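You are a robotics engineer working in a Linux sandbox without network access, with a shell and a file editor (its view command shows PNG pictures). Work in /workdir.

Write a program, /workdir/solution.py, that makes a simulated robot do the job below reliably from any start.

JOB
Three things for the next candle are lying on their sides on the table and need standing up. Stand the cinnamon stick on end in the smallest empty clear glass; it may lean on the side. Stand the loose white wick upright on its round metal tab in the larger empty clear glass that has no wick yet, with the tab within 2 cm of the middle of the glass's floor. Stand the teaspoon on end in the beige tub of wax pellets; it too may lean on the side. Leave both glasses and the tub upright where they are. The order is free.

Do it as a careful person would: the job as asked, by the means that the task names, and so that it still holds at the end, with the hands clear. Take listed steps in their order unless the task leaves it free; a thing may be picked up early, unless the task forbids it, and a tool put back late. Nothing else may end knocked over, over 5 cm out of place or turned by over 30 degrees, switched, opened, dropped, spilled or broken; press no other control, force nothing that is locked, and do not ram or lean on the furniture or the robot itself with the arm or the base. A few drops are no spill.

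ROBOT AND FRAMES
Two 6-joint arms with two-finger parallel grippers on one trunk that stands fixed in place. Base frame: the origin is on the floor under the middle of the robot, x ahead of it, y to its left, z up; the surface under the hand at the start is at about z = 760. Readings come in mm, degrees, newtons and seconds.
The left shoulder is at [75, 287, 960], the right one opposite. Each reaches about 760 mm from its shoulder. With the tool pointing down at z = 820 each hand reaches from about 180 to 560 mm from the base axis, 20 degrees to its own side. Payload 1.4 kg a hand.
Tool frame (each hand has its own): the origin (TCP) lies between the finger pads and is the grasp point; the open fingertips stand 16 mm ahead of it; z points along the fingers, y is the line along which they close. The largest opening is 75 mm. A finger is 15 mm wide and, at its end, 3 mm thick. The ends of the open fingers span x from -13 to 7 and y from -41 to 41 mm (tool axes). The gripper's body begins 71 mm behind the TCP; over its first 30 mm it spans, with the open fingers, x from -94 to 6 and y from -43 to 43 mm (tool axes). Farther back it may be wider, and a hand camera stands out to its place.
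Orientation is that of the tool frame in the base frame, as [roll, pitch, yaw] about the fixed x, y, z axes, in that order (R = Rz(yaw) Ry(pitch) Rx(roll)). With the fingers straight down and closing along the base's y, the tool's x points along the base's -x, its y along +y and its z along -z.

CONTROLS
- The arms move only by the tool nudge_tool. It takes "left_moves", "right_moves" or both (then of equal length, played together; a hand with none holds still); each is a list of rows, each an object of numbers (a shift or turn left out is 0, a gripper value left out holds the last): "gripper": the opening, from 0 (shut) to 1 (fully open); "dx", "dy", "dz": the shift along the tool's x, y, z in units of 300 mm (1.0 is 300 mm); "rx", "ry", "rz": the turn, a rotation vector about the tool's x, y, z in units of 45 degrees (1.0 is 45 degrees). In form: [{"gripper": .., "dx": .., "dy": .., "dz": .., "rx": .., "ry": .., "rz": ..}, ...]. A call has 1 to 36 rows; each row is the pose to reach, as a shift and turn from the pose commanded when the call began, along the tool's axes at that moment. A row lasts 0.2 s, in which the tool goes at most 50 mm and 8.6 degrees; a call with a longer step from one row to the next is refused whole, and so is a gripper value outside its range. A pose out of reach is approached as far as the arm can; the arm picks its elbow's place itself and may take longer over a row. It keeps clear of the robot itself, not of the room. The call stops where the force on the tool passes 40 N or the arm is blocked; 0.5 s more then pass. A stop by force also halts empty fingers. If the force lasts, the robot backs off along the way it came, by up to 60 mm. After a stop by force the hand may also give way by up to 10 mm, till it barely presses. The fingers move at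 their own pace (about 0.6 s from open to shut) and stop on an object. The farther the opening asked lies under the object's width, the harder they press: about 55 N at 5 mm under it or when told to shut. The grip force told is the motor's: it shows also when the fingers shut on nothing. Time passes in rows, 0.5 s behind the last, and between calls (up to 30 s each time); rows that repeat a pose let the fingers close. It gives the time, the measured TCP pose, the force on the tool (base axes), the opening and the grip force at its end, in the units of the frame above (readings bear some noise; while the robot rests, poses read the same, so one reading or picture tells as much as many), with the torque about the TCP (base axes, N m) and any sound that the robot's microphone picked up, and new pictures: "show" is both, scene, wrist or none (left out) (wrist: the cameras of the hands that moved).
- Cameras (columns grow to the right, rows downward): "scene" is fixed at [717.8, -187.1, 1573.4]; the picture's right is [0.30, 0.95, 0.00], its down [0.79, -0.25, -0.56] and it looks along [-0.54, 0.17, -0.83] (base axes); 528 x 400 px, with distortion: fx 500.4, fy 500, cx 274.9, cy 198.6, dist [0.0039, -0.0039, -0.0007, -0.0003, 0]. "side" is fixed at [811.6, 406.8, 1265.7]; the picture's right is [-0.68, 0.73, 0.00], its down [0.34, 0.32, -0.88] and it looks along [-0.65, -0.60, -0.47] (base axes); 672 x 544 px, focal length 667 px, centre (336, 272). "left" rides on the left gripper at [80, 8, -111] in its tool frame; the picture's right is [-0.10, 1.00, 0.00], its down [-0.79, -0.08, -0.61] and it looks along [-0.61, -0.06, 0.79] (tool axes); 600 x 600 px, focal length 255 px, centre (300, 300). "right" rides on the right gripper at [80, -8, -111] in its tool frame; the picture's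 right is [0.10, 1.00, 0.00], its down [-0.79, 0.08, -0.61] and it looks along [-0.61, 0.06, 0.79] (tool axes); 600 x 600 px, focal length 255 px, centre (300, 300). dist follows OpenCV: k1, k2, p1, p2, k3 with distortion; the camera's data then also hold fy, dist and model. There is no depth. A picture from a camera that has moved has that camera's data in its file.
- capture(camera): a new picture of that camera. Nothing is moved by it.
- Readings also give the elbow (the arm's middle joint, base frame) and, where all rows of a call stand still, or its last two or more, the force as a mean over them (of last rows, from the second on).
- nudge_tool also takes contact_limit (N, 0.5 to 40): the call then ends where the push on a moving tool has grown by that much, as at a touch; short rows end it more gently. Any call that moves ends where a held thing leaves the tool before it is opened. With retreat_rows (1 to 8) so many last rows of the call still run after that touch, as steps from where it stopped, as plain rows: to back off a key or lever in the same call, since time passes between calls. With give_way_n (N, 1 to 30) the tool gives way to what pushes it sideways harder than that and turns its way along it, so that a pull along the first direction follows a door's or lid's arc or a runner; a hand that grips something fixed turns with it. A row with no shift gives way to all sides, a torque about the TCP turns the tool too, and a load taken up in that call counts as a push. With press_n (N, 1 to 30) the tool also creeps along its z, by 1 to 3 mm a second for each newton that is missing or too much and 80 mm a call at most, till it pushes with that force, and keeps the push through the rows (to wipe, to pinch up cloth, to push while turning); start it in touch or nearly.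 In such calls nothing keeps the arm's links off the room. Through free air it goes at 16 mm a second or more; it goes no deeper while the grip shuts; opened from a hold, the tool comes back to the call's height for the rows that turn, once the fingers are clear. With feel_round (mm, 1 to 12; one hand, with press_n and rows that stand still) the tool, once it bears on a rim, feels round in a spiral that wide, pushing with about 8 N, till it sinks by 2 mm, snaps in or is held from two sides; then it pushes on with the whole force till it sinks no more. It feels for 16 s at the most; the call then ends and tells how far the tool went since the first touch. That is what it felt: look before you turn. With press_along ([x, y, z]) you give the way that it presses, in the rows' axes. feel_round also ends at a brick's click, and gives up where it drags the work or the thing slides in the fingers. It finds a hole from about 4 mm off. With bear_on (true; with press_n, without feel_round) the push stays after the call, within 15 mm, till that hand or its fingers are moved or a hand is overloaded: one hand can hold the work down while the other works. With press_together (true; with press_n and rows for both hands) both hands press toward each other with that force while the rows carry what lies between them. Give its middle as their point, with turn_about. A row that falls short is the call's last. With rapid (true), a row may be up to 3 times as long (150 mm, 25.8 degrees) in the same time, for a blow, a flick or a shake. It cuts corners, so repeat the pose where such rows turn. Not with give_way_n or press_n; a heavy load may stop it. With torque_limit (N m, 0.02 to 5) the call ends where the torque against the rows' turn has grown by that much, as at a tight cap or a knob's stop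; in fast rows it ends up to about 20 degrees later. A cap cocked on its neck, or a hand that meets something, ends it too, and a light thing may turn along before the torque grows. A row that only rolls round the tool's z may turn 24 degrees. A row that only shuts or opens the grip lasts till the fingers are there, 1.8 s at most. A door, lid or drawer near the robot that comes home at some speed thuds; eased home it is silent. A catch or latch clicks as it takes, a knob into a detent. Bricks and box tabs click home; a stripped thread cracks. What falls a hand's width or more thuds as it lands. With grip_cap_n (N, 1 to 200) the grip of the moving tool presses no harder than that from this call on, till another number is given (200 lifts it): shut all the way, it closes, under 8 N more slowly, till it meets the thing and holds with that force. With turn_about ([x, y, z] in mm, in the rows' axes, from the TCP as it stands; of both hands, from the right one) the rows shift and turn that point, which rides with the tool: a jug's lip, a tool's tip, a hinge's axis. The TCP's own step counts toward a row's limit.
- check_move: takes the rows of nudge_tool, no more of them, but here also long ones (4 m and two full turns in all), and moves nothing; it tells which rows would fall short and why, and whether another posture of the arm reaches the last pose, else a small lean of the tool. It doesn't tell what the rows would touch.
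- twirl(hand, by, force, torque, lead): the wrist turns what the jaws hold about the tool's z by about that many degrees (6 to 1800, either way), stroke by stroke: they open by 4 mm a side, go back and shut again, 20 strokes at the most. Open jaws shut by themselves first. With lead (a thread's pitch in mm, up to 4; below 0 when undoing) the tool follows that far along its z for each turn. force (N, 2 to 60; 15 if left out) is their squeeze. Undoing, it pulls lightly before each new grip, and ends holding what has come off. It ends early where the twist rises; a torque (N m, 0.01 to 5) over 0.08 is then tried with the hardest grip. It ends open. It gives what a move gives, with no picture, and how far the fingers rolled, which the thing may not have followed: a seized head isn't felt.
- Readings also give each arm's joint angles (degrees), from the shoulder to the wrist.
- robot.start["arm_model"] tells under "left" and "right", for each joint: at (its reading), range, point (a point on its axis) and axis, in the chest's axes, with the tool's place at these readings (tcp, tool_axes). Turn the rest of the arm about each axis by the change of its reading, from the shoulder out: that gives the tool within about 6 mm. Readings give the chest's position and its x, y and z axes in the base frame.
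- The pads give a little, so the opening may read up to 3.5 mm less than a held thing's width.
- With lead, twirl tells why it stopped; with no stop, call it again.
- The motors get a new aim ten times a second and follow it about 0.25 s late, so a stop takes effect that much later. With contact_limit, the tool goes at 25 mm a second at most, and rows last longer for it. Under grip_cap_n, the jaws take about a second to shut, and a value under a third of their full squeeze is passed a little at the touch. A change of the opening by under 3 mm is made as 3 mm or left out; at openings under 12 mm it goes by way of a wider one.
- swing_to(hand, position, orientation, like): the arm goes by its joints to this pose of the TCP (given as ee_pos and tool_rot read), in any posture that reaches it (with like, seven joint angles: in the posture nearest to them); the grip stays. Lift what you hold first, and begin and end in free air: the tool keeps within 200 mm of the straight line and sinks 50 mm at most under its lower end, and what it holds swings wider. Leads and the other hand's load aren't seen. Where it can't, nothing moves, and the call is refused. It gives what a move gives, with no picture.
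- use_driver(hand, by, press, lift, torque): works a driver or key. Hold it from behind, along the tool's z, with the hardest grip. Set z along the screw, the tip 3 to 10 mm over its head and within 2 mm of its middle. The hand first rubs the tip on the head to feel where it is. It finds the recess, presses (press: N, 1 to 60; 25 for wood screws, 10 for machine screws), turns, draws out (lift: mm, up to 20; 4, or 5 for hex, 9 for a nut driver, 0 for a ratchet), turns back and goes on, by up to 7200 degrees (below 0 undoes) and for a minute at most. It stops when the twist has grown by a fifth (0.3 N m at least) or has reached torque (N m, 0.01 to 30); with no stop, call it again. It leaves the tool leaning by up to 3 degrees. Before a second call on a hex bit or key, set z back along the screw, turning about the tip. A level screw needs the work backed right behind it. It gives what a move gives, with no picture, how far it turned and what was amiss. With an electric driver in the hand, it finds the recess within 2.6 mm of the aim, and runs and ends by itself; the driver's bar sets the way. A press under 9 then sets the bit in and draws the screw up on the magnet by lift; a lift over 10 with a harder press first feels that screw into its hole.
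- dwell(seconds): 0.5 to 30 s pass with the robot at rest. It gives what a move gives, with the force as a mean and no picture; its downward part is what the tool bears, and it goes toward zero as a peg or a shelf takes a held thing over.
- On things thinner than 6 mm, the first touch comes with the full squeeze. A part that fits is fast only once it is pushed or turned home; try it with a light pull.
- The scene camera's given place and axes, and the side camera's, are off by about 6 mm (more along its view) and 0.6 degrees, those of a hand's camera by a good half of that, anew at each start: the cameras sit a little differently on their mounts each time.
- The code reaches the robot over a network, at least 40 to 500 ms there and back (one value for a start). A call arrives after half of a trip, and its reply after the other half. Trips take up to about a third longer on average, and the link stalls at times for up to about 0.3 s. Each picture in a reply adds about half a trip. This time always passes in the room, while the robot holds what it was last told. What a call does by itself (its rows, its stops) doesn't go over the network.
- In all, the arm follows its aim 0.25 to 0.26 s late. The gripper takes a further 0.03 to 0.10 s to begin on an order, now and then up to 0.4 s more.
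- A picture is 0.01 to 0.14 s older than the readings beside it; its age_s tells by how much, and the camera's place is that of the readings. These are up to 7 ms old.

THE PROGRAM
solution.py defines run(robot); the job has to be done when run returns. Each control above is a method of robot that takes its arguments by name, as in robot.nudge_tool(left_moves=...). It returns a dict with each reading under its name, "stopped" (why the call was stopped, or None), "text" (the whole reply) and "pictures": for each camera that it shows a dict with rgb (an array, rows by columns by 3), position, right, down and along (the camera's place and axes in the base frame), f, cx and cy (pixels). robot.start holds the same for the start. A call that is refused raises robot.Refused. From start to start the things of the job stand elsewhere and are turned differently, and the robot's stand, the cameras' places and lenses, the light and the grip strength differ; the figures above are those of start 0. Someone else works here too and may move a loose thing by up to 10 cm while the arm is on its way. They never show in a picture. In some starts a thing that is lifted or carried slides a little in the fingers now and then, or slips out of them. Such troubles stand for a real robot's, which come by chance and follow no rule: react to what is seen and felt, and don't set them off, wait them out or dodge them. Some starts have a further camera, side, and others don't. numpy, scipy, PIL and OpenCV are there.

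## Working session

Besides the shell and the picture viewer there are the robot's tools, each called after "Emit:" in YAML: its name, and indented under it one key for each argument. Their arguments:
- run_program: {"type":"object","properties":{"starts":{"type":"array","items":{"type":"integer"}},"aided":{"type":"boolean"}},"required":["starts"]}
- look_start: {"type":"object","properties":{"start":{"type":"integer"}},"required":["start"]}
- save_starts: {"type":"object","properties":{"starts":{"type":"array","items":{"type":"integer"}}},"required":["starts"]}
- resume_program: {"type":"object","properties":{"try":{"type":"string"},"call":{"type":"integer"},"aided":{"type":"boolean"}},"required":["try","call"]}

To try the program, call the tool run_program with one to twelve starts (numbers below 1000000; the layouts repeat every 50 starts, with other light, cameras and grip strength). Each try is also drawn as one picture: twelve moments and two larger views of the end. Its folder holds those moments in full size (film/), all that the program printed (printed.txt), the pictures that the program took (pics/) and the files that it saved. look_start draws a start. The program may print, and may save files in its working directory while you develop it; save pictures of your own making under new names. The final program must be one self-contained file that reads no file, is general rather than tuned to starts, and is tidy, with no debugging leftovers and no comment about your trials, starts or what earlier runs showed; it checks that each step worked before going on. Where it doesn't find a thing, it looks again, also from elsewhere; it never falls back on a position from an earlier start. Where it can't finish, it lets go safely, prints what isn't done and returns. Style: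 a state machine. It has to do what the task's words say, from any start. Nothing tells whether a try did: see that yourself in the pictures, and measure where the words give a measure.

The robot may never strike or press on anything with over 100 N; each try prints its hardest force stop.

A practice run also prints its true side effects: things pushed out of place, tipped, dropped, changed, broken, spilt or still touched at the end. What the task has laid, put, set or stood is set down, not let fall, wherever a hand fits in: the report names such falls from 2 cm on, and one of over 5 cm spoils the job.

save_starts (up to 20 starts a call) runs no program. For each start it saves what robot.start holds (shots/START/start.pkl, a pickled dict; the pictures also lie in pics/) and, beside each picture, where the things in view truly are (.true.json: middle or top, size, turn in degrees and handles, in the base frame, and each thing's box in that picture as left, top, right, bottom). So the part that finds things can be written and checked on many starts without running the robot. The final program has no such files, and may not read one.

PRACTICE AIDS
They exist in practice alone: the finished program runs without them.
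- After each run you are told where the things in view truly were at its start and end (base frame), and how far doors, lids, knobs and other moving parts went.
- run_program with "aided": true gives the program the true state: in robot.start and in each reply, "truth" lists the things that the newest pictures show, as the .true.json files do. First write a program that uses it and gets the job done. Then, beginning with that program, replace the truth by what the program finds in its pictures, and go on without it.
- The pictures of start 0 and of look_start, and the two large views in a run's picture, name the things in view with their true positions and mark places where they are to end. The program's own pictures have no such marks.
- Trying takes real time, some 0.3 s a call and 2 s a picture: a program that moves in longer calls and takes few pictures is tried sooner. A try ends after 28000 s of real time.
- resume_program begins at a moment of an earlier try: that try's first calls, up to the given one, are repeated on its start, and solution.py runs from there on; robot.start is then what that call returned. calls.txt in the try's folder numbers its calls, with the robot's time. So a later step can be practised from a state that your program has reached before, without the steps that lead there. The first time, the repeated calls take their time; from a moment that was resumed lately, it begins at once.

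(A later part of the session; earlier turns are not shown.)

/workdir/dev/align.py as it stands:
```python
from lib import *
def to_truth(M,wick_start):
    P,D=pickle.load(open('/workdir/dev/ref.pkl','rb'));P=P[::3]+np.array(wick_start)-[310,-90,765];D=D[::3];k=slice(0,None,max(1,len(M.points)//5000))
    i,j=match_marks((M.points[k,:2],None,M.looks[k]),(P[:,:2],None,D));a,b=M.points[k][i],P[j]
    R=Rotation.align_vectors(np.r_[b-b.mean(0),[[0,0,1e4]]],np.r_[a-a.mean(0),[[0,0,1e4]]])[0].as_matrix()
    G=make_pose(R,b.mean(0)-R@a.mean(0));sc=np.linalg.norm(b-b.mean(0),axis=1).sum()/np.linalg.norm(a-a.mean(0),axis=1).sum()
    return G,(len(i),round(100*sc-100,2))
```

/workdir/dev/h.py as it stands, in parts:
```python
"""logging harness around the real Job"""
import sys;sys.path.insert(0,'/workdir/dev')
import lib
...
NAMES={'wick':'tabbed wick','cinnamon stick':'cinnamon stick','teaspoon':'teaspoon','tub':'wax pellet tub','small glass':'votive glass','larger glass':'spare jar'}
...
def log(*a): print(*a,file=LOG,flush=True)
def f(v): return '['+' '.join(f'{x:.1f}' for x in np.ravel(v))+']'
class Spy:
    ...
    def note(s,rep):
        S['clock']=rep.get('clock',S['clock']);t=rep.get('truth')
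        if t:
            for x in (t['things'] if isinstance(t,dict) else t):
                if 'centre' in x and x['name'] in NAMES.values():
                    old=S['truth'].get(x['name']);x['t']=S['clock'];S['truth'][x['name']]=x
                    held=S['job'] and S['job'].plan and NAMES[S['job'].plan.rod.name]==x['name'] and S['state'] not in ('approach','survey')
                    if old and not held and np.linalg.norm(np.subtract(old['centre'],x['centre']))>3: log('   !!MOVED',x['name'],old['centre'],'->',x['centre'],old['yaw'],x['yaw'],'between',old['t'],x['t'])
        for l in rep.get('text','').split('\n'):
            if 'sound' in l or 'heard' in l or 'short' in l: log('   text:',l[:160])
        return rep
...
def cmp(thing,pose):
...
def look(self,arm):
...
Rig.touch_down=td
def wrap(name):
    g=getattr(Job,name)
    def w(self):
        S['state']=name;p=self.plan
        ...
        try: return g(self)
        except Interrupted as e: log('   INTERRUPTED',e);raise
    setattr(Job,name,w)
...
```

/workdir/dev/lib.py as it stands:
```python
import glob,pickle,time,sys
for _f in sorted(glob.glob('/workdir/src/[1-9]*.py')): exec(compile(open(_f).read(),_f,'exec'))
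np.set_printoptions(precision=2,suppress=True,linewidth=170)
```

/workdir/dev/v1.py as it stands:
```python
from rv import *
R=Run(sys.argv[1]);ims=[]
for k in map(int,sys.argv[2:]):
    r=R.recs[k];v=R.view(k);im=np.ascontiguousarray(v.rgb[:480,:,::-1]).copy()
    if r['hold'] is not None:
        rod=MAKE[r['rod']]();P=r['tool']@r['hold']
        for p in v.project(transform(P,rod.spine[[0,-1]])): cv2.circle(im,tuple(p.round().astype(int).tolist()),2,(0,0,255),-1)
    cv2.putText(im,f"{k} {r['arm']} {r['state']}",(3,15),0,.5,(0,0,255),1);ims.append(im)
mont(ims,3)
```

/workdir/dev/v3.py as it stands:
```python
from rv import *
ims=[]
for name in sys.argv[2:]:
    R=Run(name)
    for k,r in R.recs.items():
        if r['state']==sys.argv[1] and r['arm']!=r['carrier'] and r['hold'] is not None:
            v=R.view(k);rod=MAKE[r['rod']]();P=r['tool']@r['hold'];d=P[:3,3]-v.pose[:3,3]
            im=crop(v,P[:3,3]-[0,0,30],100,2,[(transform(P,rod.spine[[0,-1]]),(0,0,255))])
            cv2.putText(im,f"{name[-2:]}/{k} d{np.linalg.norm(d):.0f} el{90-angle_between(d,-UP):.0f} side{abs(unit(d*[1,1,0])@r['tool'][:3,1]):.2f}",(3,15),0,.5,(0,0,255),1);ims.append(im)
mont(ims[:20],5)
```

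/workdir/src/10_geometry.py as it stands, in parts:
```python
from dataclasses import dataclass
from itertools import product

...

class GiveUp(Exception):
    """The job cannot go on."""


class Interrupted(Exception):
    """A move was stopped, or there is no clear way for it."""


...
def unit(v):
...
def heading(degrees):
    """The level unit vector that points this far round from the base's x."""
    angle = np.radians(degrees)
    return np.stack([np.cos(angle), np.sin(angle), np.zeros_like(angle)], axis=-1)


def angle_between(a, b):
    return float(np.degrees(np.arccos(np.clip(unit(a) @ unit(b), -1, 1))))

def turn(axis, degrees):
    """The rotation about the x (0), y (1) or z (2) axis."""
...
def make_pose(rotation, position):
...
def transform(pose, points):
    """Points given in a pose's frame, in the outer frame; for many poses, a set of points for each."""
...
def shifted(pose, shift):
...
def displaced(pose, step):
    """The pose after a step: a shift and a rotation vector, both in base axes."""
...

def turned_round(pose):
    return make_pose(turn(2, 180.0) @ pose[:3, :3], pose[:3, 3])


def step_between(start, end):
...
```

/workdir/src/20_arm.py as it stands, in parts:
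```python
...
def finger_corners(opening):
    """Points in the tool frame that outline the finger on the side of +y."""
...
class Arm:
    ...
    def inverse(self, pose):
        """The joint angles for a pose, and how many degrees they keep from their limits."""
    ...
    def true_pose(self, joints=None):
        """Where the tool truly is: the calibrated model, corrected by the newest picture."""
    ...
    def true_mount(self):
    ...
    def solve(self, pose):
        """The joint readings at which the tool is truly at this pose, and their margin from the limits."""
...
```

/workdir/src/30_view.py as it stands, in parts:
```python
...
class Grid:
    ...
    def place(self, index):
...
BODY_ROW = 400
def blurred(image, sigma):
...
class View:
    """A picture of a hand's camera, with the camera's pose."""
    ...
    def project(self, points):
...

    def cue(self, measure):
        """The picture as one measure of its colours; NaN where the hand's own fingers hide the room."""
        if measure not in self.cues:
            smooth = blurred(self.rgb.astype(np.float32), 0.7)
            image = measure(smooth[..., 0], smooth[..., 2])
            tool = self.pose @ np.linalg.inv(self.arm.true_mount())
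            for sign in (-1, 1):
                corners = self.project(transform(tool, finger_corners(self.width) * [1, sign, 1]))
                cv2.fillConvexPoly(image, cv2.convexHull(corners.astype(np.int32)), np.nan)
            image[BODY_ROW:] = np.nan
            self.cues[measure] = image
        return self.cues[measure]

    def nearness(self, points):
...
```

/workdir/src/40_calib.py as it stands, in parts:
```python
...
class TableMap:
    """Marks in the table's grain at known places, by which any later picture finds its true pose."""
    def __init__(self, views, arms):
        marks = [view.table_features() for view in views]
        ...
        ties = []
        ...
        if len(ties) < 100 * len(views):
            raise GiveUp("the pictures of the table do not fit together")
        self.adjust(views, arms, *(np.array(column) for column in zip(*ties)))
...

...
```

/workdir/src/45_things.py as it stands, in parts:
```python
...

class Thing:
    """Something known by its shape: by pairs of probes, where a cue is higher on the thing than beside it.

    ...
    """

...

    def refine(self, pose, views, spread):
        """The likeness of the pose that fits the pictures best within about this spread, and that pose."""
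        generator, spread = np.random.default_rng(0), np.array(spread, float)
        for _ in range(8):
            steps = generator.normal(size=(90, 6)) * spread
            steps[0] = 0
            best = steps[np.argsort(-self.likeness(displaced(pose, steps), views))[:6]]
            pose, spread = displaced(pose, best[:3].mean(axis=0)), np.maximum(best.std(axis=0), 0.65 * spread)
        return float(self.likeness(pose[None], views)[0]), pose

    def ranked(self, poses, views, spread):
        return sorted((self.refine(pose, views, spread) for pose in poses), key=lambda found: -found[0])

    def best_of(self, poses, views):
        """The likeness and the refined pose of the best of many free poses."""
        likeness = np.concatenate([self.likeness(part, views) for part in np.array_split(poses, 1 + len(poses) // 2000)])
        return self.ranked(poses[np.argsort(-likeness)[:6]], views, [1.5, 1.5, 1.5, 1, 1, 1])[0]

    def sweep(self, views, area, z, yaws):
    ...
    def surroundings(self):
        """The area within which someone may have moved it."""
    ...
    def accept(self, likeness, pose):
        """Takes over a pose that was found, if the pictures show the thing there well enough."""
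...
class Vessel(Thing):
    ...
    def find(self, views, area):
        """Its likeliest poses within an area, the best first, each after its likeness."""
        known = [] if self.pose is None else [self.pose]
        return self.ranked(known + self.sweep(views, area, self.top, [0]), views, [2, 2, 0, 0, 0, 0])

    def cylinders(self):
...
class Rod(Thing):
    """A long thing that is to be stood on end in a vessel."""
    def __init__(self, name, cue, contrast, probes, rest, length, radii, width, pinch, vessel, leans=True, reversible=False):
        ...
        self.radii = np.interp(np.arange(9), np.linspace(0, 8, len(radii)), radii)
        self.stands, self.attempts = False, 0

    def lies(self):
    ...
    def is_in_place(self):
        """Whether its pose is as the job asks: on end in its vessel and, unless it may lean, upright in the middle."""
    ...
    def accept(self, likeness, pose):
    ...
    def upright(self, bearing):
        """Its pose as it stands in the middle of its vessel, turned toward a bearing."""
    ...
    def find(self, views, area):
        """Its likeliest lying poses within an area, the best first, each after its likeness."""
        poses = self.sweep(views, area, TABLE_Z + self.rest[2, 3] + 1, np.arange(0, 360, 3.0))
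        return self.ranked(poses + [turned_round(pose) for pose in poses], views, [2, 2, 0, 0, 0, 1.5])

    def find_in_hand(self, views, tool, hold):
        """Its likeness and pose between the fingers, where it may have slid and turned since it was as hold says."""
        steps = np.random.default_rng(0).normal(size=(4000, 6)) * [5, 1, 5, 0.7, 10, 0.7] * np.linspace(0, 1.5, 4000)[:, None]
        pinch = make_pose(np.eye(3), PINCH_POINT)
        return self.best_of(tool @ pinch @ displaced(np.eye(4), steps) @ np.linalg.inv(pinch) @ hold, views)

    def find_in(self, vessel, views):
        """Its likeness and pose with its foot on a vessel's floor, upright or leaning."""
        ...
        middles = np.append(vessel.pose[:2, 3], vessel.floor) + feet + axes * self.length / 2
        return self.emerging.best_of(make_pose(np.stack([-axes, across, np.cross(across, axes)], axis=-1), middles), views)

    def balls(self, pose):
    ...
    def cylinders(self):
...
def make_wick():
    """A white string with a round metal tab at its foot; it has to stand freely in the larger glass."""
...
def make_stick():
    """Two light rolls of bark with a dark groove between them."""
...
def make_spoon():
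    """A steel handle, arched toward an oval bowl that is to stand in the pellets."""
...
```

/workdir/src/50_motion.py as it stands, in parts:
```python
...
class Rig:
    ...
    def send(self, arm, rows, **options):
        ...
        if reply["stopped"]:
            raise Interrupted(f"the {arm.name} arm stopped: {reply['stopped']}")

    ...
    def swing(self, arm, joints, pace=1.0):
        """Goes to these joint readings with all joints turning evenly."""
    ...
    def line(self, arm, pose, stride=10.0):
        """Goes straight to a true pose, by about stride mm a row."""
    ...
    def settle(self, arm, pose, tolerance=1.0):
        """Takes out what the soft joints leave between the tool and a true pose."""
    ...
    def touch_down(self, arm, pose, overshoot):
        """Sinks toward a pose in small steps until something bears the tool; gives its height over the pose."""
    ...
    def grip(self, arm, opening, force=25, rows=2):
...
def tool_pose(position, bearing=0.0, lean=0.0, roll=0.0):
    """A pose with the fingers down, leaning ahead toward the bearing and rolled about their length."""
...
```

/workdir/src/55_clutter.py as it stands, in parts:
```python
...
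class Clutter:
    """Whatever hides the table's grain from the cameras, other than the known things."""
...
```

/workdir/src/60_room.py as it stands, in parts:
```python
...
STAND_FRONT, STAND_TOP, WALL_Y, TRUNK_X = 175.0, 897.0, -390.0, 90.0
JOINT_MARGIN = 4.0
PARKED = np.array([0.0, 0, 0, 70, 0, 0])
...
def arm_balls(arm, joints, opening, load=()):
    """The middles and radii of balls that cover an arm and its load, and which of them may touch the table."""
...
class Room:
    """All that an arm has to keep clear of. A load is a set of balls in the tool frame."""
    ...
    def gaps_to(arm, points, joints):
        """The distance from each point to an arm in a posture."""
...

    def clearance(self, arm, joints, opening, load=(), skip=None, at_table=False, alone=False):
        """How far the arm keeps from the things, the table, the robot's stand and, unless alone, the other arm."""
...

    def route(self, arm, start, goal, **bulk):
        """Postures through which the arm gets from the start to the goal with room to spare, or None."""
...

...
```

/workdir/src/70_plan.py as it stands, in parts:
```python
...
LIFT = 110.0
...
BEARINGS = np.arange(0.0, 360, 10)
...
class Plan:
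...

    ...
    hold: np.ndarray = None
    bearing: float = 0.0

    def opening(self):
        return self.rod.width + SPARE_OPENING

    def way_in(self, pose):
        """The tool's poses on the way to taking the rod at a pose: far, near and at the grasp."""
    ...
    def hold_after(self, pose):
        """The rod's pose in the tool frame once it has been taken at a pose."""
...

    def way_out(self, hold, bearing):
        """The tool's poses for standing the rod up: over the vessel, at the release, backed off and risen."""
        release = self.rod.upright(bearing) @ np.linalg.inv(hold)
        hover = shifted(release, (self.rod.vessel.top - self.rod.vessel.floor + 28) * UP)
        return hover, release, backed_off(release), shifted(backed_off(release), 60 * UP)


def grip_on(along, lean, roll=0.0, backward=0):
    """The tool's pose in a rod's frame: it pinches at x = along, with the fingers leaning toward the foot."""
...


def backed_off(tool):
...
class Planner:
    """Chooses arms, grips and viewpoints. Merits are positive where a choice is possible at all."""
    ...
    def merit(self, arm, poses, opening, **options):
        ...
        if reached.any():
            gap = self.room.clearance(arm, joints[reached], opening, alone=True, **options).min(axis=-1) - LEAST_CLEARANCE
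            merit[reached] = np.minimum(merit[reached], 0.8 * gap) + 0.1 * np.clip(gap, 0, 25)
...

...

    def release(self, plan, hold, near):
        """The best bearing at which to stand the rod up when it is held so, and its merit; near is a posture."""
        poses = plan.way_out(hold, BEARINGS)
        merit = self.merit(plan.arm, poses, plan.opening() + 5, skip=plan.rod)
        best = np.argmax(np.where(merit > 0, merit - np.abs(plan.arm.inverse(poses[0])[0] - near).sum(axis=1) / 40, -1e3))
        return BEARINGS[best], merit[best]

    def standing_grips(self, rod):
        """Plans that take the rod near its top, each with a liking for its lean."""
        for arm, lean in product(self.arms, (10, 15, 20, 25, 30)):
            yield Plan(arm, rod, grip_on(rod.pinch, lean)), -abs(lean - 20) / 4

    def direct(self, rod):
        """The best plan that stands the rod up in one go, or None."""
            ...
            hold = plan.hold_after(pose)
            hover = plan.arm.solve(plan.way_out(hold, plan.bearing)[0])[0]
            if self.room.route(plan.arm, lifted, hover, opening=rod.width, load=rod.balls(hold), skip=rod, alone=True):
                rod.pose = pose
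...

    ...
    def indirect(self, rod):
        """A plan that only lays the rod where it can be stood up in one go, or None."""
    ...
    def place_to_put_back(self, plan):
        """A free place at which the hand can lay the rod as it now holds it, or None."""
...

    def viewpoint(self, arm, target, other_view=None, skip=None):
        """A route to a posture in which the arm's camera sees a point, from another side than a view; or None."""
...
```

View /tmp/m.png

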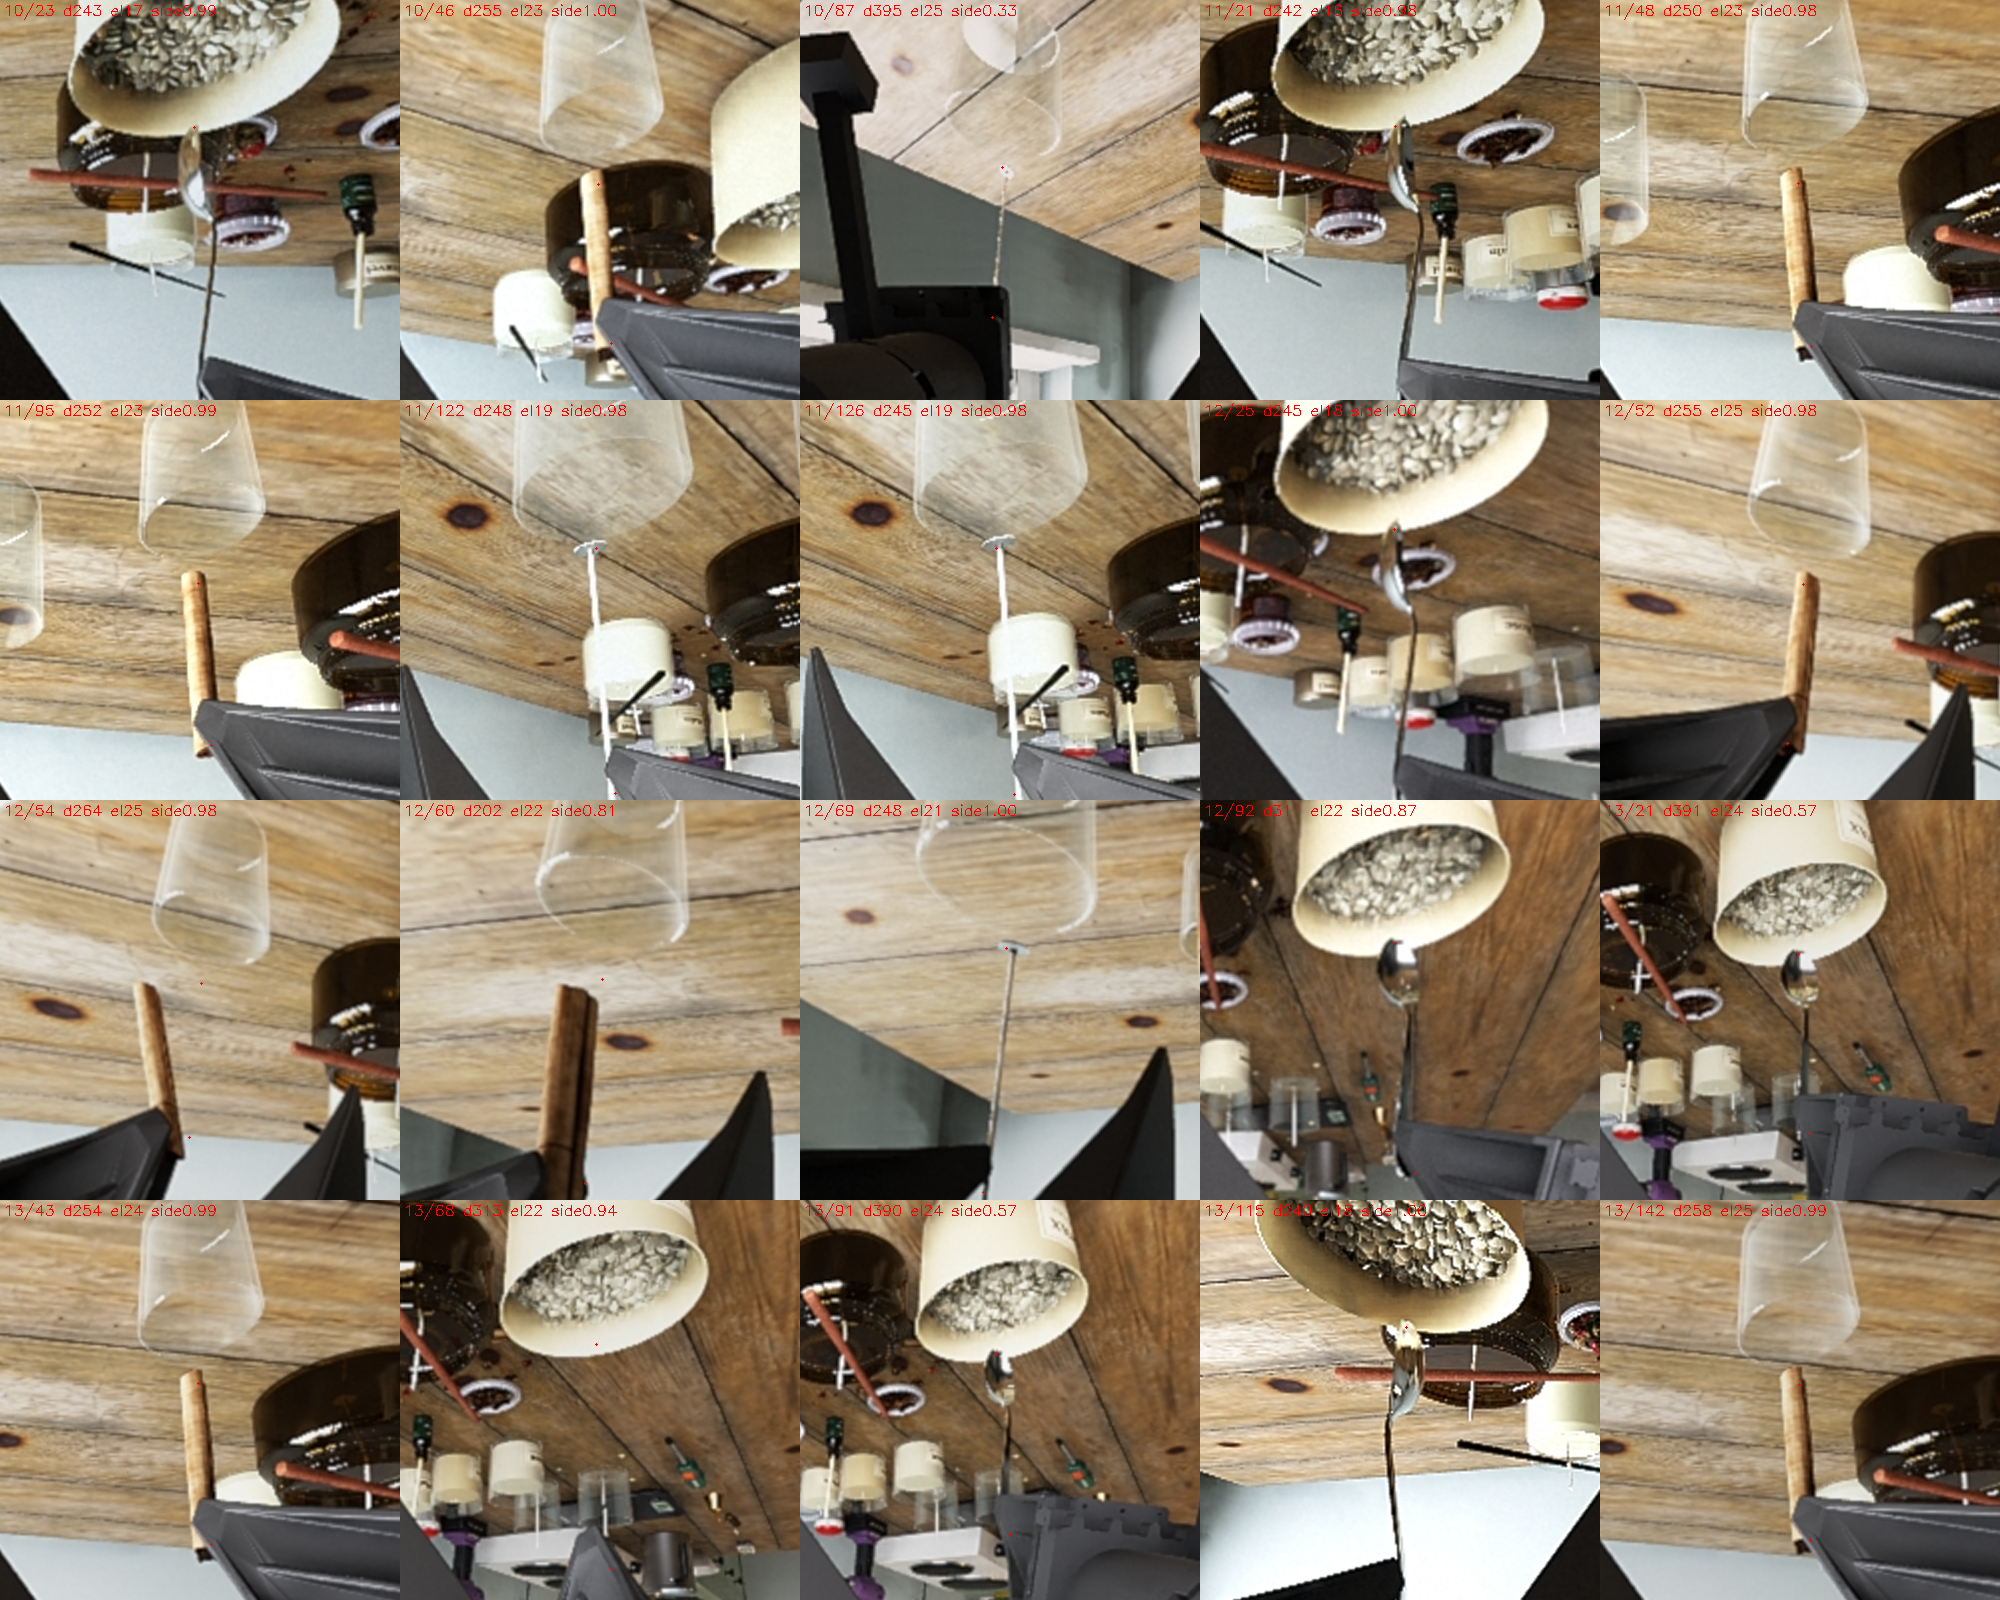

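```bash
cd /workdir && cp -r src /tmp/src_v1 && python3 - <<'E'
import re
def sub(path,old,new):
    s=open(path).read();assert s.count(old)==1,(path,old,s.count(old));open(path,'w').write(s.replace(old,new))
g='src/10_geometry.py'
sub(g,'''class GiveUp(Exception):
    """The job cannot go on."""


class Interrupted(Exception):
    """A move was stopped, or there is no clear way for it."""
''','''class Mishap(Exception):
    """A step did not work."""


class Slip(Mishap):
    """The held thing has left the fingers."""
''')
sub(g,'''def turned_round(pose):''','''def displaced_within(frame, pose, step):
    """The pose after a step that is given in a frame's axes and turns about its origin."""
    return frame @ displaced(np.eye(4), step) @ np.linalg.inv(frame) @ pose


def turned_round(pose):''')
sub(g,'''axis=-1)



def differs''','''axis=-1)


def differs''')
sub('src/40_calib.py','raise GiveUp(','raise Mishap(')
v='src/30_view.py'
sub(v,'''    def cue(self, measure):
        """The picture as one measure of its colours; NaN where the hand's own fingers hide the room."""
        if measure not in self.cues:
            smooth = blurred(self.rgb.astype(np.float32), 0.7)
            image = measure(smooth[..., 0], smooth[..., 2])
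            tool = self.pose @ np.linalg.inv(self.arm.true_mount())
            for sign in (-1, 1):
                corners = self.project(transform(tool, finger_corners(self.width) * [1, sign, 1]))
                cv2.fillConvexPoly(image, cv2.convexHull(corners.astype(np.int32)), np.nan)
            image[BODY_ROW:] = np.nan
            self.cues[measure] = image
        return self.cues[measure]
''','''    def smooth(self):
        return blurred(self.rgb.astype(np.float32), 0.7)

    def masked(self, image):
        """The image with NaN where the camera's own hand hides the room."""
        tool = self.pose @ np.linalg.inv(self.arm.true_mount())
        for sign in (-1, 1):
            corners = self.project(transform(tool, finger_corners(self.width) * [1, sign, 1]))
            cv2.fillConvexPoly(image, cv2.convexHull(corners.astype(np.int32)), np.nan)
        image[BODY_ROW:] = np.nan
        return image

    def cue(self, measure):
        """The picture as one measure of its colours."""
        if measure not in self.cues:
            self.cues[measure] = self.masked(measure(*cv2.split(self.smooth())[::2]))
        return self.cues[measure]

    def since(self, earlier):
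        """The view with one cue for all things, whatever is behind them: the change since a picture from the same place."""
        change = np.log(self.smooth() + 30) - np.log(earlier.smooth() + 30)
        change = self.masked(np.linalg.norm(change - np.median(change[:BODY_ROW], axis=(0, 1)), axis=2))
        view = copy(self)
        view.cues = {paleness: change, brightness: change}
        return view
''')
sub(g,'from dataclasses import dataclass\n','from copy import copy\nfrom dataclasses import dataclass\n')
t='src/45_things.py'
sub(t,'''    def refine(self, pose, views, spread):
        """The likeness of the pose that fits the pictures best within about this spread, and that pose."""
        generator, spread = np.random.default_rng(0), np.array(spread, float)
        for _ in range(8):
            steps = generator.normal(size=(90, 6)) * spread
            steps[0] = 0
            best = steps[np.argsort(-self.likeness(displaced(pose, steps), views))[:6]]
            pose, spread = displaced(pose, best[:3].mean(axis=0)), np.maximum(best.std(axis=0), 0.65 * spread)
        return float(self.likeness(pose[None], views)[0]), pose

    def ranked(self, poses, views, spread):
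        return sorted((self.refine(pose, views, spread) for pose in poses), key=lambda found: -found[0])

    def best_of(self, poses, views):
        """The likeness and the refined pose of the best of many free poses."""
        likeness = np.concatenate([self.likeness(part, views) for part in np.array_split(poses, 1 + len(poses) // 2000)])
        return self.ranked(poses[np.argsort(-likeness)[:6]], views, [1.5, 1.5, 1.5, 1, 1, 1])[0]
''','''    def refine(self, pose, views, spread, move=displaced):
        """The likeness of the pose that fits the pictures best within about this spread of steps, and that pose."""
        generator, spread = np.random.default_rng(0), np.array(spread, float)
        for _ in range(8):
            steps = generator.normal(size=(90, 6)) * spread
            steps[0] = 0
            best = steps[np.argsort(-self.likeness(move(pose, steps), views))[:6]]
            pose, spread = move(pose, best[:3].mean(axis=0)), np.maximum(best.std(axis=0), 0.65 * spread)
        return float(self.likeness(pose[None], views)[0]), pose

    def best_of(self, poses, views, spread, move=displaced):
        """The likeness and the refined pose of the best of any number of rough poses."""
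        poses = np.array(poses)
        likeness = np.concatenate([self.likeness(part, views) for part in np.array_split(poses, 1 + len(poses) // 2000)])
        return max((self.refine(pose, views, spread, move) for pose in poses[np.argsort(-likeness)[:8]]), key=likeness_of)
''')
sub(t,'''class Thing:
    """Something''','''def likeness_of(found):
    return found[0]


class Thing:
    """Something''')
sub(t,'''        """Its likeliest poses within an area, the best first, each after its likeness."""
        known = [] if self.pose is None else [self.pose]
        return self.ranked(known''','''        """Its likeness and its likeliest pose within an area."""
        known = [] if self.pose is None else [self.pose]
        return self.best_of(known''')
sub(t,'''        """Its likeliest lying poses within an area, the best first, each after its likeness."""''','''        """Its likeness and its likeliest lying pose within an area."""''')
sub(t,'return self.ranked(poses + [turned','return self.best_of(poses + [turned')
sub(t,'''        steps = np.random.default_rng(0).normal(size=(4000, 6)) * [5, 1, 5, 0.7, 10, 0.7] * np.linspace(0, 1.5, 4000)[:, None]
        pinch = make_pose(np.eye(3), PINCH_POINT)
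        return self.best_of(tool @ pinch @ displaced(np.eye(4), steps) @ np.linalg.inv(pinch) @ hold, views)
''','''        slide = partial(displaced_within, tool @ make_pose(np.eye(3), PINCH_POINT))
        steps = np.random.default_rng(0).normal(size=(4000, 6)) * [5, 0, 4, 0, 10, 0] * np.linspace(0, 1.5, 4000)[:, None]
        return self.best_of(slide(tool @ hold, steps), views, [1.5, 0, 1, 0, 1, 0], slide)
''')
sub(t,'''        return self.emerging.best_of(make_pose(np.stack([-axes, across, np.cross(across, axes)], axis=-1), middles), views)''',
'''        poses = make_pose(np.stack([-axes, across, np.cross(across, axes)], axis=-1), middles)
        return self.emerging.best_of(poses, views, [1.5, 1.5, 1.5, 1, 1, 1])''')
sub(g,'from itertools import','from functools import partial\nfrom itertools import')
m='src/50_motion.py'
sub(m,'''            raise Interrupted(f"the {arm.name} arm stopped: {reply['stopped']}")''','''            raise (Slip if "left the tool" in reply["stopped"] else Mishap)(f"the {arm.name} arm {reply['stopped']}")''')
E
grep -n "Interrupted\|GiveUp\|ranked" src/*.py dev/h.py | cut -c1-100
```

```text
src/80_job.py:28:            except (Interrupted, self.rig.robot.Refused) as reason:
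src/80_job.py:47:                raise Interrupted(f"the {arm.name} arm has no clear way")
src/80_job.py:67:            raise Interrupted(f"the {plan.rod.name} is not seen in the hand")
src/80_job.py:142:                raise Interrupted(f"the {rod.name} is not where it was")
src/80_job.py:154:            raise Interrupted("the fingers did not get down to the table")
src/80_job.py:199:            raise Interrupted(f"the {rod.vessel.name} is not where it was")
src/80_job.py:216:            raise Interrupted(f"the {rod.name} has slid in the fingers")
src/80_job.py:220:            raise Interrupted(f"the {rod.name} did not get down in the {rod.vessel
src/80_job.py:237:            raise Interrupted(f"there is no place to lay the {self.plan.rod.name}"
dev/h.py:59:        except Interrupted as e: log('   INTERRUPTED',e);raise
```

```bash
cd /workdir && cat > dev/ed.py <<'E'
def sub(path,old,new):
    path='/workdir/'+path;s=open(path).read();assert s.count(old)==1,(path,old,s.count(old));open(path,'w').write(s.replace(old,new))
def between(path,a,b,new):
    """replace from the start of a up to (not including) b; b=None: to the end"""
    path='/workdir/'+path;s=open(path).read();assert s.count(a)==1,(a,s.count(a));i=s.index(a);j=len(s) if b is None else s.index(b,i+1);open(path,'w').write(s[:i]+new+s[j:])
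E
python3 - <<'E'
import sys;sys.path.insert(0,'dev')
from ed import *
r='src/60_room.py'
between(r,'    def clearance(','    def route(','''    def clearance(self, arm, joints, opening, load=(), skip=None, at_table=False, others=None):
        """How far the arm keeps from the things, the table, the robot's stand and the other arm, as it is or in other postures."""
        middles, radii, may_touch = arm_balls(arm, joints, opening, load)
        x, y, z = np.moveaxis(middles, -1, 0)
        gaps = [self.gaps(middles, skip), np.where(may_touch & at_table, np.inf, z - TABLE_Z), y - WALL_Y,
                np.hypot(np.maximum(x - STAND_FRONT, 0), np.maximum(z - STAND_TOP, 0))]
        other = self.rig.other(arm)
        gaps += [self.gaps_to(other, middles, posture) - 15 for posture in ([other.joints] if others is None else others)]
        return np.minimum((np.min(gaps, axis=0) - radii).min(axis=-1), x[..., :-6].min(axis=-1) - TRUNK_X)

''')
p='src/70_plan.py'
between(p,'    def way_out(','def grip_on','''    def way_out(self, hold, bearing):
        """The tool's poses for standing the rod up: waiting beside the vessel, over it, at the release and backed off."""
        release = self.rod.upright(bearing) @ np.linalg.inv(hold)
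        hover = shifted(release, (self.rod.vessel.top - self.rod.vessel.floor + 28) * UP)
        return backed_off(hover), hover, release, backed_off(release)


''')
sub(p,'opening, alone=True, **options)','opening, others=[PARKED], **options)')
sub(p,'skip=rod, alone=True):','skip=rod, others=[PARKED]):')
sub(p,'''            hover = plan.arm.solve(plan.way_out(hold, plan.bearing)[0])[0]
            if self.room.route(plan.arm, lifted, hover,''','''            waiting = plan.arm.solve(plan.way_out(hold, plan.bearing)[0])[0]
            if self.room.route(plan.arm, lifted, waiting,''')
between(p,'    def release(','    def standing_grips','''    def release(self, plan, hold, near):
        """The best bearing at which to stand the rod up when it is held so, and its merit; near is a posture."""
        poses = plan.way_out(hold, BEARINGS)
        merit = self.merit(plan.arm, poses, plan.opening() + 5, skip=plan.rod)
        effort = np.abs(plan.arm.inverse(poses[0])[0] - near).sum(axis=1) / 40
        side_on = np.abs(poses[0][:, :2, 1] @ unit(plan.rod.vessel.pose[:2, 3] - self.room.rig.other(plan.arm).base[:2]))
        best = np.argmax(np.where(merit > 0, merit - effort + 6 * side_on, -1e3))
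        return BEARINGS[best], merit[best]

''')
between(p,'    def viewpoint(',None,'''    def viewpoint(self, arm, target, across=None, skip=None, others=None):
        """A route to a posture in which the arm's camera sees a point, best at right angles to a direction; or None."""
        azimuth, elevation, distance, offset = (values.ravel() for values in np.meshgrid(
            np.arange(0.0, 360, 12), (30.0, 42, 56), (210.0, 260, 330, 420), (-35.0, -22, 22, 35)))
        sight = (turn(2, azimuth) @ turn(1, elevation))[:, :, 0]
        eyes = target - distance[:, None] * sight
        poses = tool_pose(eyes, azimuth + offset, 72 - elevation)
        joints, margin = arm.solve(shifted(poses, -poses[:, :3, :3] @ arm.mount[:3, 3]))
        worth = -distance / 70 - elevation / 30 - np.abs(joints - arm.joints).max(axis=1) / 150
        if across is not None:
            worth += 4 * np.abs(np.cross(unit(across * [1, 1, 0]), heading(azimuth))[:, 2])
        other, rays = self.room.rig.other(arm), np.linspace(target - 70 * sight, eyes, 12, axis=1)
        others = others or [other.joints]
        hidden = np.min([self.room.gaps(rays, skip)] + [self.room.gaps_to(other, rays, each) for each in others], axis=(0, 2))
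        worth += np.minimum(hidden, 30) / 8
        usable = np.flatnonzero(margin > JOINT_MARGIN)
        usable = usable[self.room.clearance(arm, joints[usable], arm.width, others=others) > 40]
        for index in usable[np.argsort(-worth[usable])][:6]:
            route = self.room.route(arm, arm.joints, joints[index], opening=arm.width)
            if route:
                return route
        return None
''')
E
cat > src/80_job.py <<'E'

# ---------------------------------------------------------------- the job

# Where the left hand looks from: position, bearing, lean and roll. The right hand mirrors them.
SURVEY = (((270, 270, 970), 0, -8, 0), ((330, 90, 960), -20, 2, 10), ((290, 60, 960), -100, 5, -10),
          ((470, 40, 970), -50, 23, 0), ((540, 200, 980), -100, 5, 15), ((430, 220, 960), 70, 5, -10),
          ((380, 170, 960), 10, 35, 0), ((440, 150, 950), -10, 5, -18))
MOST_SURVEYS, MOST_GRASPS, MOST_MISHAPS, MOST_STEPS = 5, 6, 8, 200
GLIMPSE = 0.25


class Job:
    """The state machine. Each state does one step, checks it and returns the next state."""

    def __init__(self, robot):
        self.rig = Rig(robot)
        self.rods = [make_spoon(), make_stick(), make_wick()]
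        self.vessels = [rod.vessel for rod in self.rods]
        self.room = Room(self.rig, self.rods + self.vessels)
        self.planner = Planner(self.room)
        self.plan = self.before = None
        self.surveys = self.mishaps = 0

    def run(self):
        state = self.survey
        for _ in range(MOST_STEPS):
            try:
                state = state()
            except (Mishap, self.rig.robot.Refused) as mishap:
                print(f"Trouble: {mishap}")
                self.mishaps += 1
                if isinstance(mishap, Slip) and self.holding():
                    self.plan.hold = self.plan.rod.pose = None
                state = self.recover
            if state is None or self.mishaps > MOST_MISHAPS + 3:
                break
        for rod in self.rods:
            print(f"{'Done' if rod.stands else 'NOT DONE'}: standing the {rod.name} in the {rod.vessel.name}.")

    # Steps that several states share.

    def holding(self):
        return self.plan is not None and self.plan.hold is not None

    def travel(self, arm, joints):
        bulk = {"opening": arm.width}
        if self.holding() and arm is self.plan.arm:
            bulk.update(load=self.plan.rod.balls(self.plan.hold), skip=self.plan.rod)
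        if np.abs(joints - arm.joints).max() > 3:
            route = self.room.route(arm, arm.joints, joints, **bulk)
            if route is None:
                raise Mishap(f"the {arm.name} arm has no clear way")
            for posture in route:
                self.rig.swing(arm, posture)

    def view_into(self, arm, vessel, across=None, others=None):
        """Takes the arm's camera to where it sees into a vessel and gives the picture, or None if there is no such place."""
        route = self.planner.viewpoint(arm, np.append(vessel.pose[:2, 3], vessel.top + 10), across, vessel, others)
        for posture in route or ():
            self.rig.swing(arm, posture)
        return self.rig.look(arm) if route else None

    @staticmethod
    def track(thing, views):
        """Finds a thing anew where it rested or was moved to; False if the pictures do not show it."""
        return thing.accept(*thing.find(views, thing.surroundings()))

    def watch_rod(self):
        """Has the watching hand see where the vessel stands and how the rod now sits in the other hand's fingers."""
        plan, rod = self.plan, self.plan.rod
        views = [self.rig.look(arm) for arm in (plan.arm, self.before.arm)]
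        if not self.track(rod.vessel, views):
            raise Mishap(f"the {rod.vessel.name} is not where it was")
        tool = plan.arm.true_pose()
        likeness, rod.pose = rod.find_in_hand([views[1].since(self.before)], tool, plan.hold)
        if likeness < GLIMPSE:
            raise Mishap(f"the {rod.name} is not seen in the hand")
        plan.hold = np.linalg.inv(tool) @ rod.pose

    def inspect(self, rod, views):
        """Looks into the rod's vessel from further sides until the rod is found; notes whether it stands as it should."""
        for arm in 2 * sorted(self.rig.arms, key=lambda each: each is not self.plan.arm):
            view = self.view_into(arm, rod.vessel, rod.vessel.pose[:3, 3] - views[-1].pose[:3, 3] if views else None)
            views = views + [view] * (view is not None)
            if len(views) > 1:
                likeness, rod.pose = rod.find_in(rod.vessel, views)
                if likeness > GLIMPSE:
                    rod.stands = rod.is_in_place()
                    return
        rod.stands = False
        raise Mishap(f"the {rod.name} is not seen in the {rod.vessel.name}")

    # The states.

    def survey(self):
        """Looks over the whole table, each time from other places, and finds what is not yet in place."""
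        views, rise, swerve = [], 25 * min(self.surveys, 1), 20 * ((self.surveys + 1) % 3 - 1)
        self.surveys += 1
        for arm in self.rig.arms:
            self.rig.grip(arm, 0, force=10)
            self.travel(arm, PARKED)
        for arm in self.rig.arms:
            for (x, y, z), bearing, lean, roll in SURVEY:
                pose = tool_pose((x, arm.side * y, z + rise), arm.side * (bearing + swerve), lean + rise / 4, arm.side * roll)
                joints, margin = arm.inverse(pose)
                if margin > JOINT_MARGIN and self.room.clearance(arm, joints, arm.width) > 25:
                    self.travel(arm, joints)
                    views.append(self.rig.look(arm))
            self.travel(arm, PARKED)
        self.rig.map = self.rig.map or TableMap(views, self.rig.arms)
        for vessel in self.vessels:
            if not vessel.accept(*vessel.find(views, WORK_AREA)):
                vessel.pose = None
        for rod in self.rods:
            if not rod.stands:
                found = [rod.find(views, WORK_AREA)]
                if rod.grasps and rod.vessel.pose is not None:
                    found.append(rod.find_in(rod.vessel, views))
                if not rod.accept(*max(found, key=likeness_of)):
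                    rod.pose = None
                rod.stands = rod.pose is not None and rod.vessel.pose is not None and rod.is_in_place()
        known = [cylinder for thing in self.room.things if thing.pose is not None for cylinder in thing.cylinders()]
        self.room.clutter = Clutter(views, known)
        if self.surveys < 3 and any(vessel.pose is None for vessel in self.vessels):
            return self.survey
        return self.choose

    def choose(self):
        """Plans for the next rod that is not in place."""
        waiting = [rod for rod in self.rods if not rod.stands and rod.grasps < MOST_GRASPS]
        for rod in waiting:
            if rod.pose is not None and rod.vessel.pose is not None:
                plan = self.planner.direct(rod) or self.planner.indirect(rod)
                if plan:
                    self.plan = plan
                    return self.approach
        if not waiting:
            return self.review
        return self.survey if self.surveys < MOST_SURVEYS else self.finish

    def approach(self):
        """Brings the hand over the rod, looking on the way whether the rod is still where it was."""
        plan, rod, arm = self.plan, self.plan.rod, self.plan.arm
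        planned = rod.pose
        self.travel(self.rig.other(arm), PARKED)
        self.rig.grip(arm, plan.opening())
        self.travel(arm, arm.solve(plan.way_in(rod.pose)[0])[0])
        for stage in (0, 1):
            self.rig.line(arm, plan.way_in(rod.pose)[stage])
            views = [self.rig.look(arm)]
            if not (self.track(rod, views) if rod.lies() else rod.refine(rod.pose, views, [1] * 6)[0] > GLIMPSE):
                raise Mishap(f"the {rod.name} is not where it was")
            if differs(planned, rod.pose, 8, 8):
                return self.choose
        return self.grasp

    def grasp(self):
        """Pinches the rod, lifts it and makes sure that it came along."""
        plan, rod, arm = self.plan, self.plan.rod, self.plan.arm
        rod.grasps += 1
        grasp = plan.way_in(rod.pose)[2]
        ready = shifted(grasp, 8 * rod.lies() * UP)
        self.rig.line(arm, ready)
        self.rig.settle(arm, ready)
        if rod.lies() and self.rig.touch_down(arm, grasp, overshoot=4) > 5:
            raise Mishap("the fingers did not get down to the table")
        self.rig.grip(arm, 0, rows=5)
        plan.hold = plan.hold_after(rod.pose)
        lifted = shifted(grasp, (LIFT if plan.lay_at is None else 45) * UP)
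        self.rig.line(arm, lifted)
        self.rig.settle(arm, lifted, tolerance=6)
        views = [self.rig.look(arm)]
        rod.pose = arm.true_pose() @ plan.hold
        if rod.find_in_hand(views, arm.true_pose(), plan.hold)[0] < rod.convincing and arm.width < 3:
            raise Mishap(f"the {rod.name} did not come along")
        return self.carry if plan.lay_at is None else self.lay

    def lay(self):
        """Lays the held rod down at its planned place and looks that it is there."""
        plan, rod, arm = self.plan, self.plan.rod, self.plan.arm
        far, near, down = plan.way_in(plan.lay_at)
        self.travel(self.rig.other(arm), PARKED)
        self.travel(arm, arm.solve(near)[0])
        self.rig.line(arm, shifted(down, 8 * UP))
        self.rig.settle(arm, shifted(down, 8 * UP), tolerance=2)
        self.rig.touch_down(arm, down, overshoot=0)
        plan.hold, rod.pose = None, plan.lay_at
        self.rig.grip(arm, plan.opening(), rows=4)
        self.rig.line(arm, far)
        return self.choose if self.track(rod, [self.rig.look(arm)]) and not plan.doubted else self.survey

    def carry(self):
        """Turns the rod upright on the way to its vessel, and brings the other hand's camera to watch from the side."""
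        plan, rod, arm = self.plan, self.plan.rod, self.plan.arm
        plan.bearing, merit = self.planner.release(plan, plan.hold, arm.joints)
        if merit <= 0:
            return self.put_back
        poses = plan.way_out(plan.hold, plan.bearing)
        postures = list(arm.solve(np.array(poses))[0])
        self.travel(self.rig.other(arm), PARKED)
        self.travel(arm, postures[0])
        rod.pose = arm.true_pose() @ plan.hold
        self.before = self.view_into(self.rig.other(arm), rod.vessel, poses[0][:3, 2], postures)
        if self.before is None:
            raise Mishap(f"the {rod.vessel.name} cannot be watched")
        return self.align

    def align(self):
        """Brings the rod's foot right over the vessel's middle."""
        plan, arm = self.plan, self.plan.arm
        hover = plan.way_out(plan.hold, plan.bearing)[1]
        self.rig.line(arm, hover)
        self.rig.settle(arm, hover, tolerance=2)
        self.watch_rod()
        if differs(hover, plan.way_out(plan.hold, plan.bearing)[1], 12, 7):
            return self.carry
        self.rig.settle(arm, plan.way_out(plan.hold, plan.bearing)[1])
        return self.lower

    def lower(self):
        """Lowers the rod into the vessel, looks once more, and sets its foot on the floor."""
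        plan, rod, arm = self.plan, self.plan.rod, self.plan.arm
        for height in (rod.vessel.top - rod.vessel.floor - 5, rod.vessel.filling + 14):
            ready = shifted(plan.way_out(plan.hold, plan.bearing)[2], height * UP)
            self.rig.line(arm, ready, stride=6)
            self.rig.settle(arm, ready, tolerance=2)
        self.watch_rod()
        release = plan.way_out(plan.hold, plan.bearing)[2]
        if differs(ready, shifted(release, height * UP), 12, 7):
            self.rig.line(arm, shifted(ready, (rod.vessel.top - rod.vessel.floor + 28 - height) * UP))
            return self.carry
        self.rig.settle(arm, shifted(release, height * UP))
        self.rig.line(arm, shifted(release, 6 * UP), stride=4)
        if self.rig.touch_down(arm, release, overshoot=2) > 8 + rod.vessel.filling / 2:
            raise Mishap(f"the {rod.name} did not get down in the {rod.vessel.name}")
        return self.release

    def release(self):
        """Lets go, waits for the rod to come to rest, draws the hand away and looks at the result."""
        plan, rod, arm = self.plan, self.plan.rod, self.plan.arm
        waiting = plan.way_out(plan.hold, plan.bearing)[0]
        rod.pose, plan.hold = arm.true_pose() @ plan.hold, None
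        self.rig.grip(arm, plan.opening() + 5, rows=8)
        self.rig.line(arm, backed_off(arm.true_pose()), stride=6)
        self.rig.line(arm, waiting)
        self.inspect(rod, [self.rig.look(self.before.arm).since(self.before)])
        return self.choose

    def put_back(self):
        """Finds a place to lay a rod that cannot be stood up as it is held."""
        self.plan.lay_at = self.planner.place_to_put_back(self.plan)
        if self.plan.lay_at is None:
            raise Mishap(f"there is no place to lay the {self.plan.rod.name}")
        return self.lay

    def recover(self):
        """After a mishap: lifts the hands clear, lays down what may still be held, and looks anew."""
        for arm in self.rig.arms:
            tool = arm.true_pose()
            lowest = tool[2, 3]
            if self.holding() and arm is self.plan.arm:
                lowest = transform(tool @ self.plan.hold, self.plan.rod.spine)[:, 2].min()
            if lowest < 865:
                self.rig.line(arm, shifted(tool, min(870 - lowest, LIFT) * UP))
        if self.holding():
            self.plan.rod.pose, self.plan.doubted = self.plan.arm.true_pose() @ self.plan.hold, True
            return self.put_back
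        return self.survey if self.mishaps <= MOST_MISHAPS and self.surveys < MOST_SURVEYS else self.finish

    def review(self):
        """Makes sure that the wick still stands, if other work was done after it."""
        for rod in self.rods:
            if rod.stands and not rod.leans and rod is not self.plan.rod:
                self.inspect(rod, [])
                if not rod.stands:
                    return self.choose
        return self.finish

    def finish(self):
        for arm in self.rig.arms:
            self.travel(arm, PARKED)
        return None


def run(robot):
    Job(robot).run()
E
python3 - <<'E'
import sys;sys.path.insert(0,'/workdir/dev')
from ed import *
sub('src/45_things.py','self.stands, self.attempts = False, 0','self.stands, self.grasps = False, 0')
sub('src/70_plan.py','    bearing: float = 0.0\n','    bearing: float = 0.0\n    doubted: bool = False\n')
h='dev/h.py'
sub(h,"except Interrupted as e: log('   INTERRUPTED',e);raise","except Mishap as e: log('   MISHAP',e);raise")
sub(h,"""                    held=S['job'] and S['job'].plan and NAMES[S['job'].plan.rod.name]==x['name'] and S['state'] not in ('approach','survey')
""","""                    held=S['job'] and S['job'].plan and NAMES[S['job'].plan.rod.name]==x['name'] and (S['job'].plan.hold is not None or S['state']=='release')
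""")
sub(h,"def wrap(name):","""_send=Rig.send
def send(self,arm,rows,**k):
    try: _send(self,arm,rows,**k)
    finally:
        p=S['job'].plan
        if p and p.hold is not None:
            t=S['truth'].get(NAMES[p.rod.name])
            if t and t['t']==S['clock']:
                c=transform(np.linalg.inv(p.arm.true_pose()),transform(S['GI'],t['centre']))
                if S.get('inhand') is None or np.linalg.norm(c-S['inhand'])>3.5:
                    log('   in hand' if S.get('inhand') is None else '   !!SLID',f(c),'hold',f(p.hold[:3,3]),'w',p.arm.width,'t',S['clock'],'z',t['centre'][2],'tilt',t['tilt']);S['inhand']=c
        else: S['inhand']=None
Rig.send=send
_fh=Rod.find_in_hand
def fh(self,views,tool,hold):
    l,pose=_fh(self,views,tool,hold);log(f"   hand {l:.2f} step",f(step_between(hold,np.linalg.inv(tool)@pose)[[0,2,4]]),cmp(self,pose));return l,pose
Rod.find_in_hand=fh
_fi=Rod.find_in
def fi(self,vessel,views):
    l,pose=_fi(self,vessel,views);log(f"   inside {l:.2f} n{len(views)}",cmp(self,pose));return l,pose
Rod.find_in=fi
def wrap(name):""")
E
python3 -c "
import sys;sys.path.insert(0,'dev')
from lib import *
print('ok')"; python3 -m pyflakes --version 2>&1 | head -1
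```

```text
ok
python3.13: No module named pyflakes
```

```bash
cd /workdir && echo "lib.MOST_MISHAPS=2" >> dev/h.py
cat > dev/lg.sh <<'E'
#!/bin/bash
# short log of runs
for d in /workdir/runs/$1; do echo "== $d"; grep -v "pic[0-9]" $d/log.txt | cut -c1-${2:-130}; done
E
chmod +x dev/lg.sh
```

```text
(no output)
```

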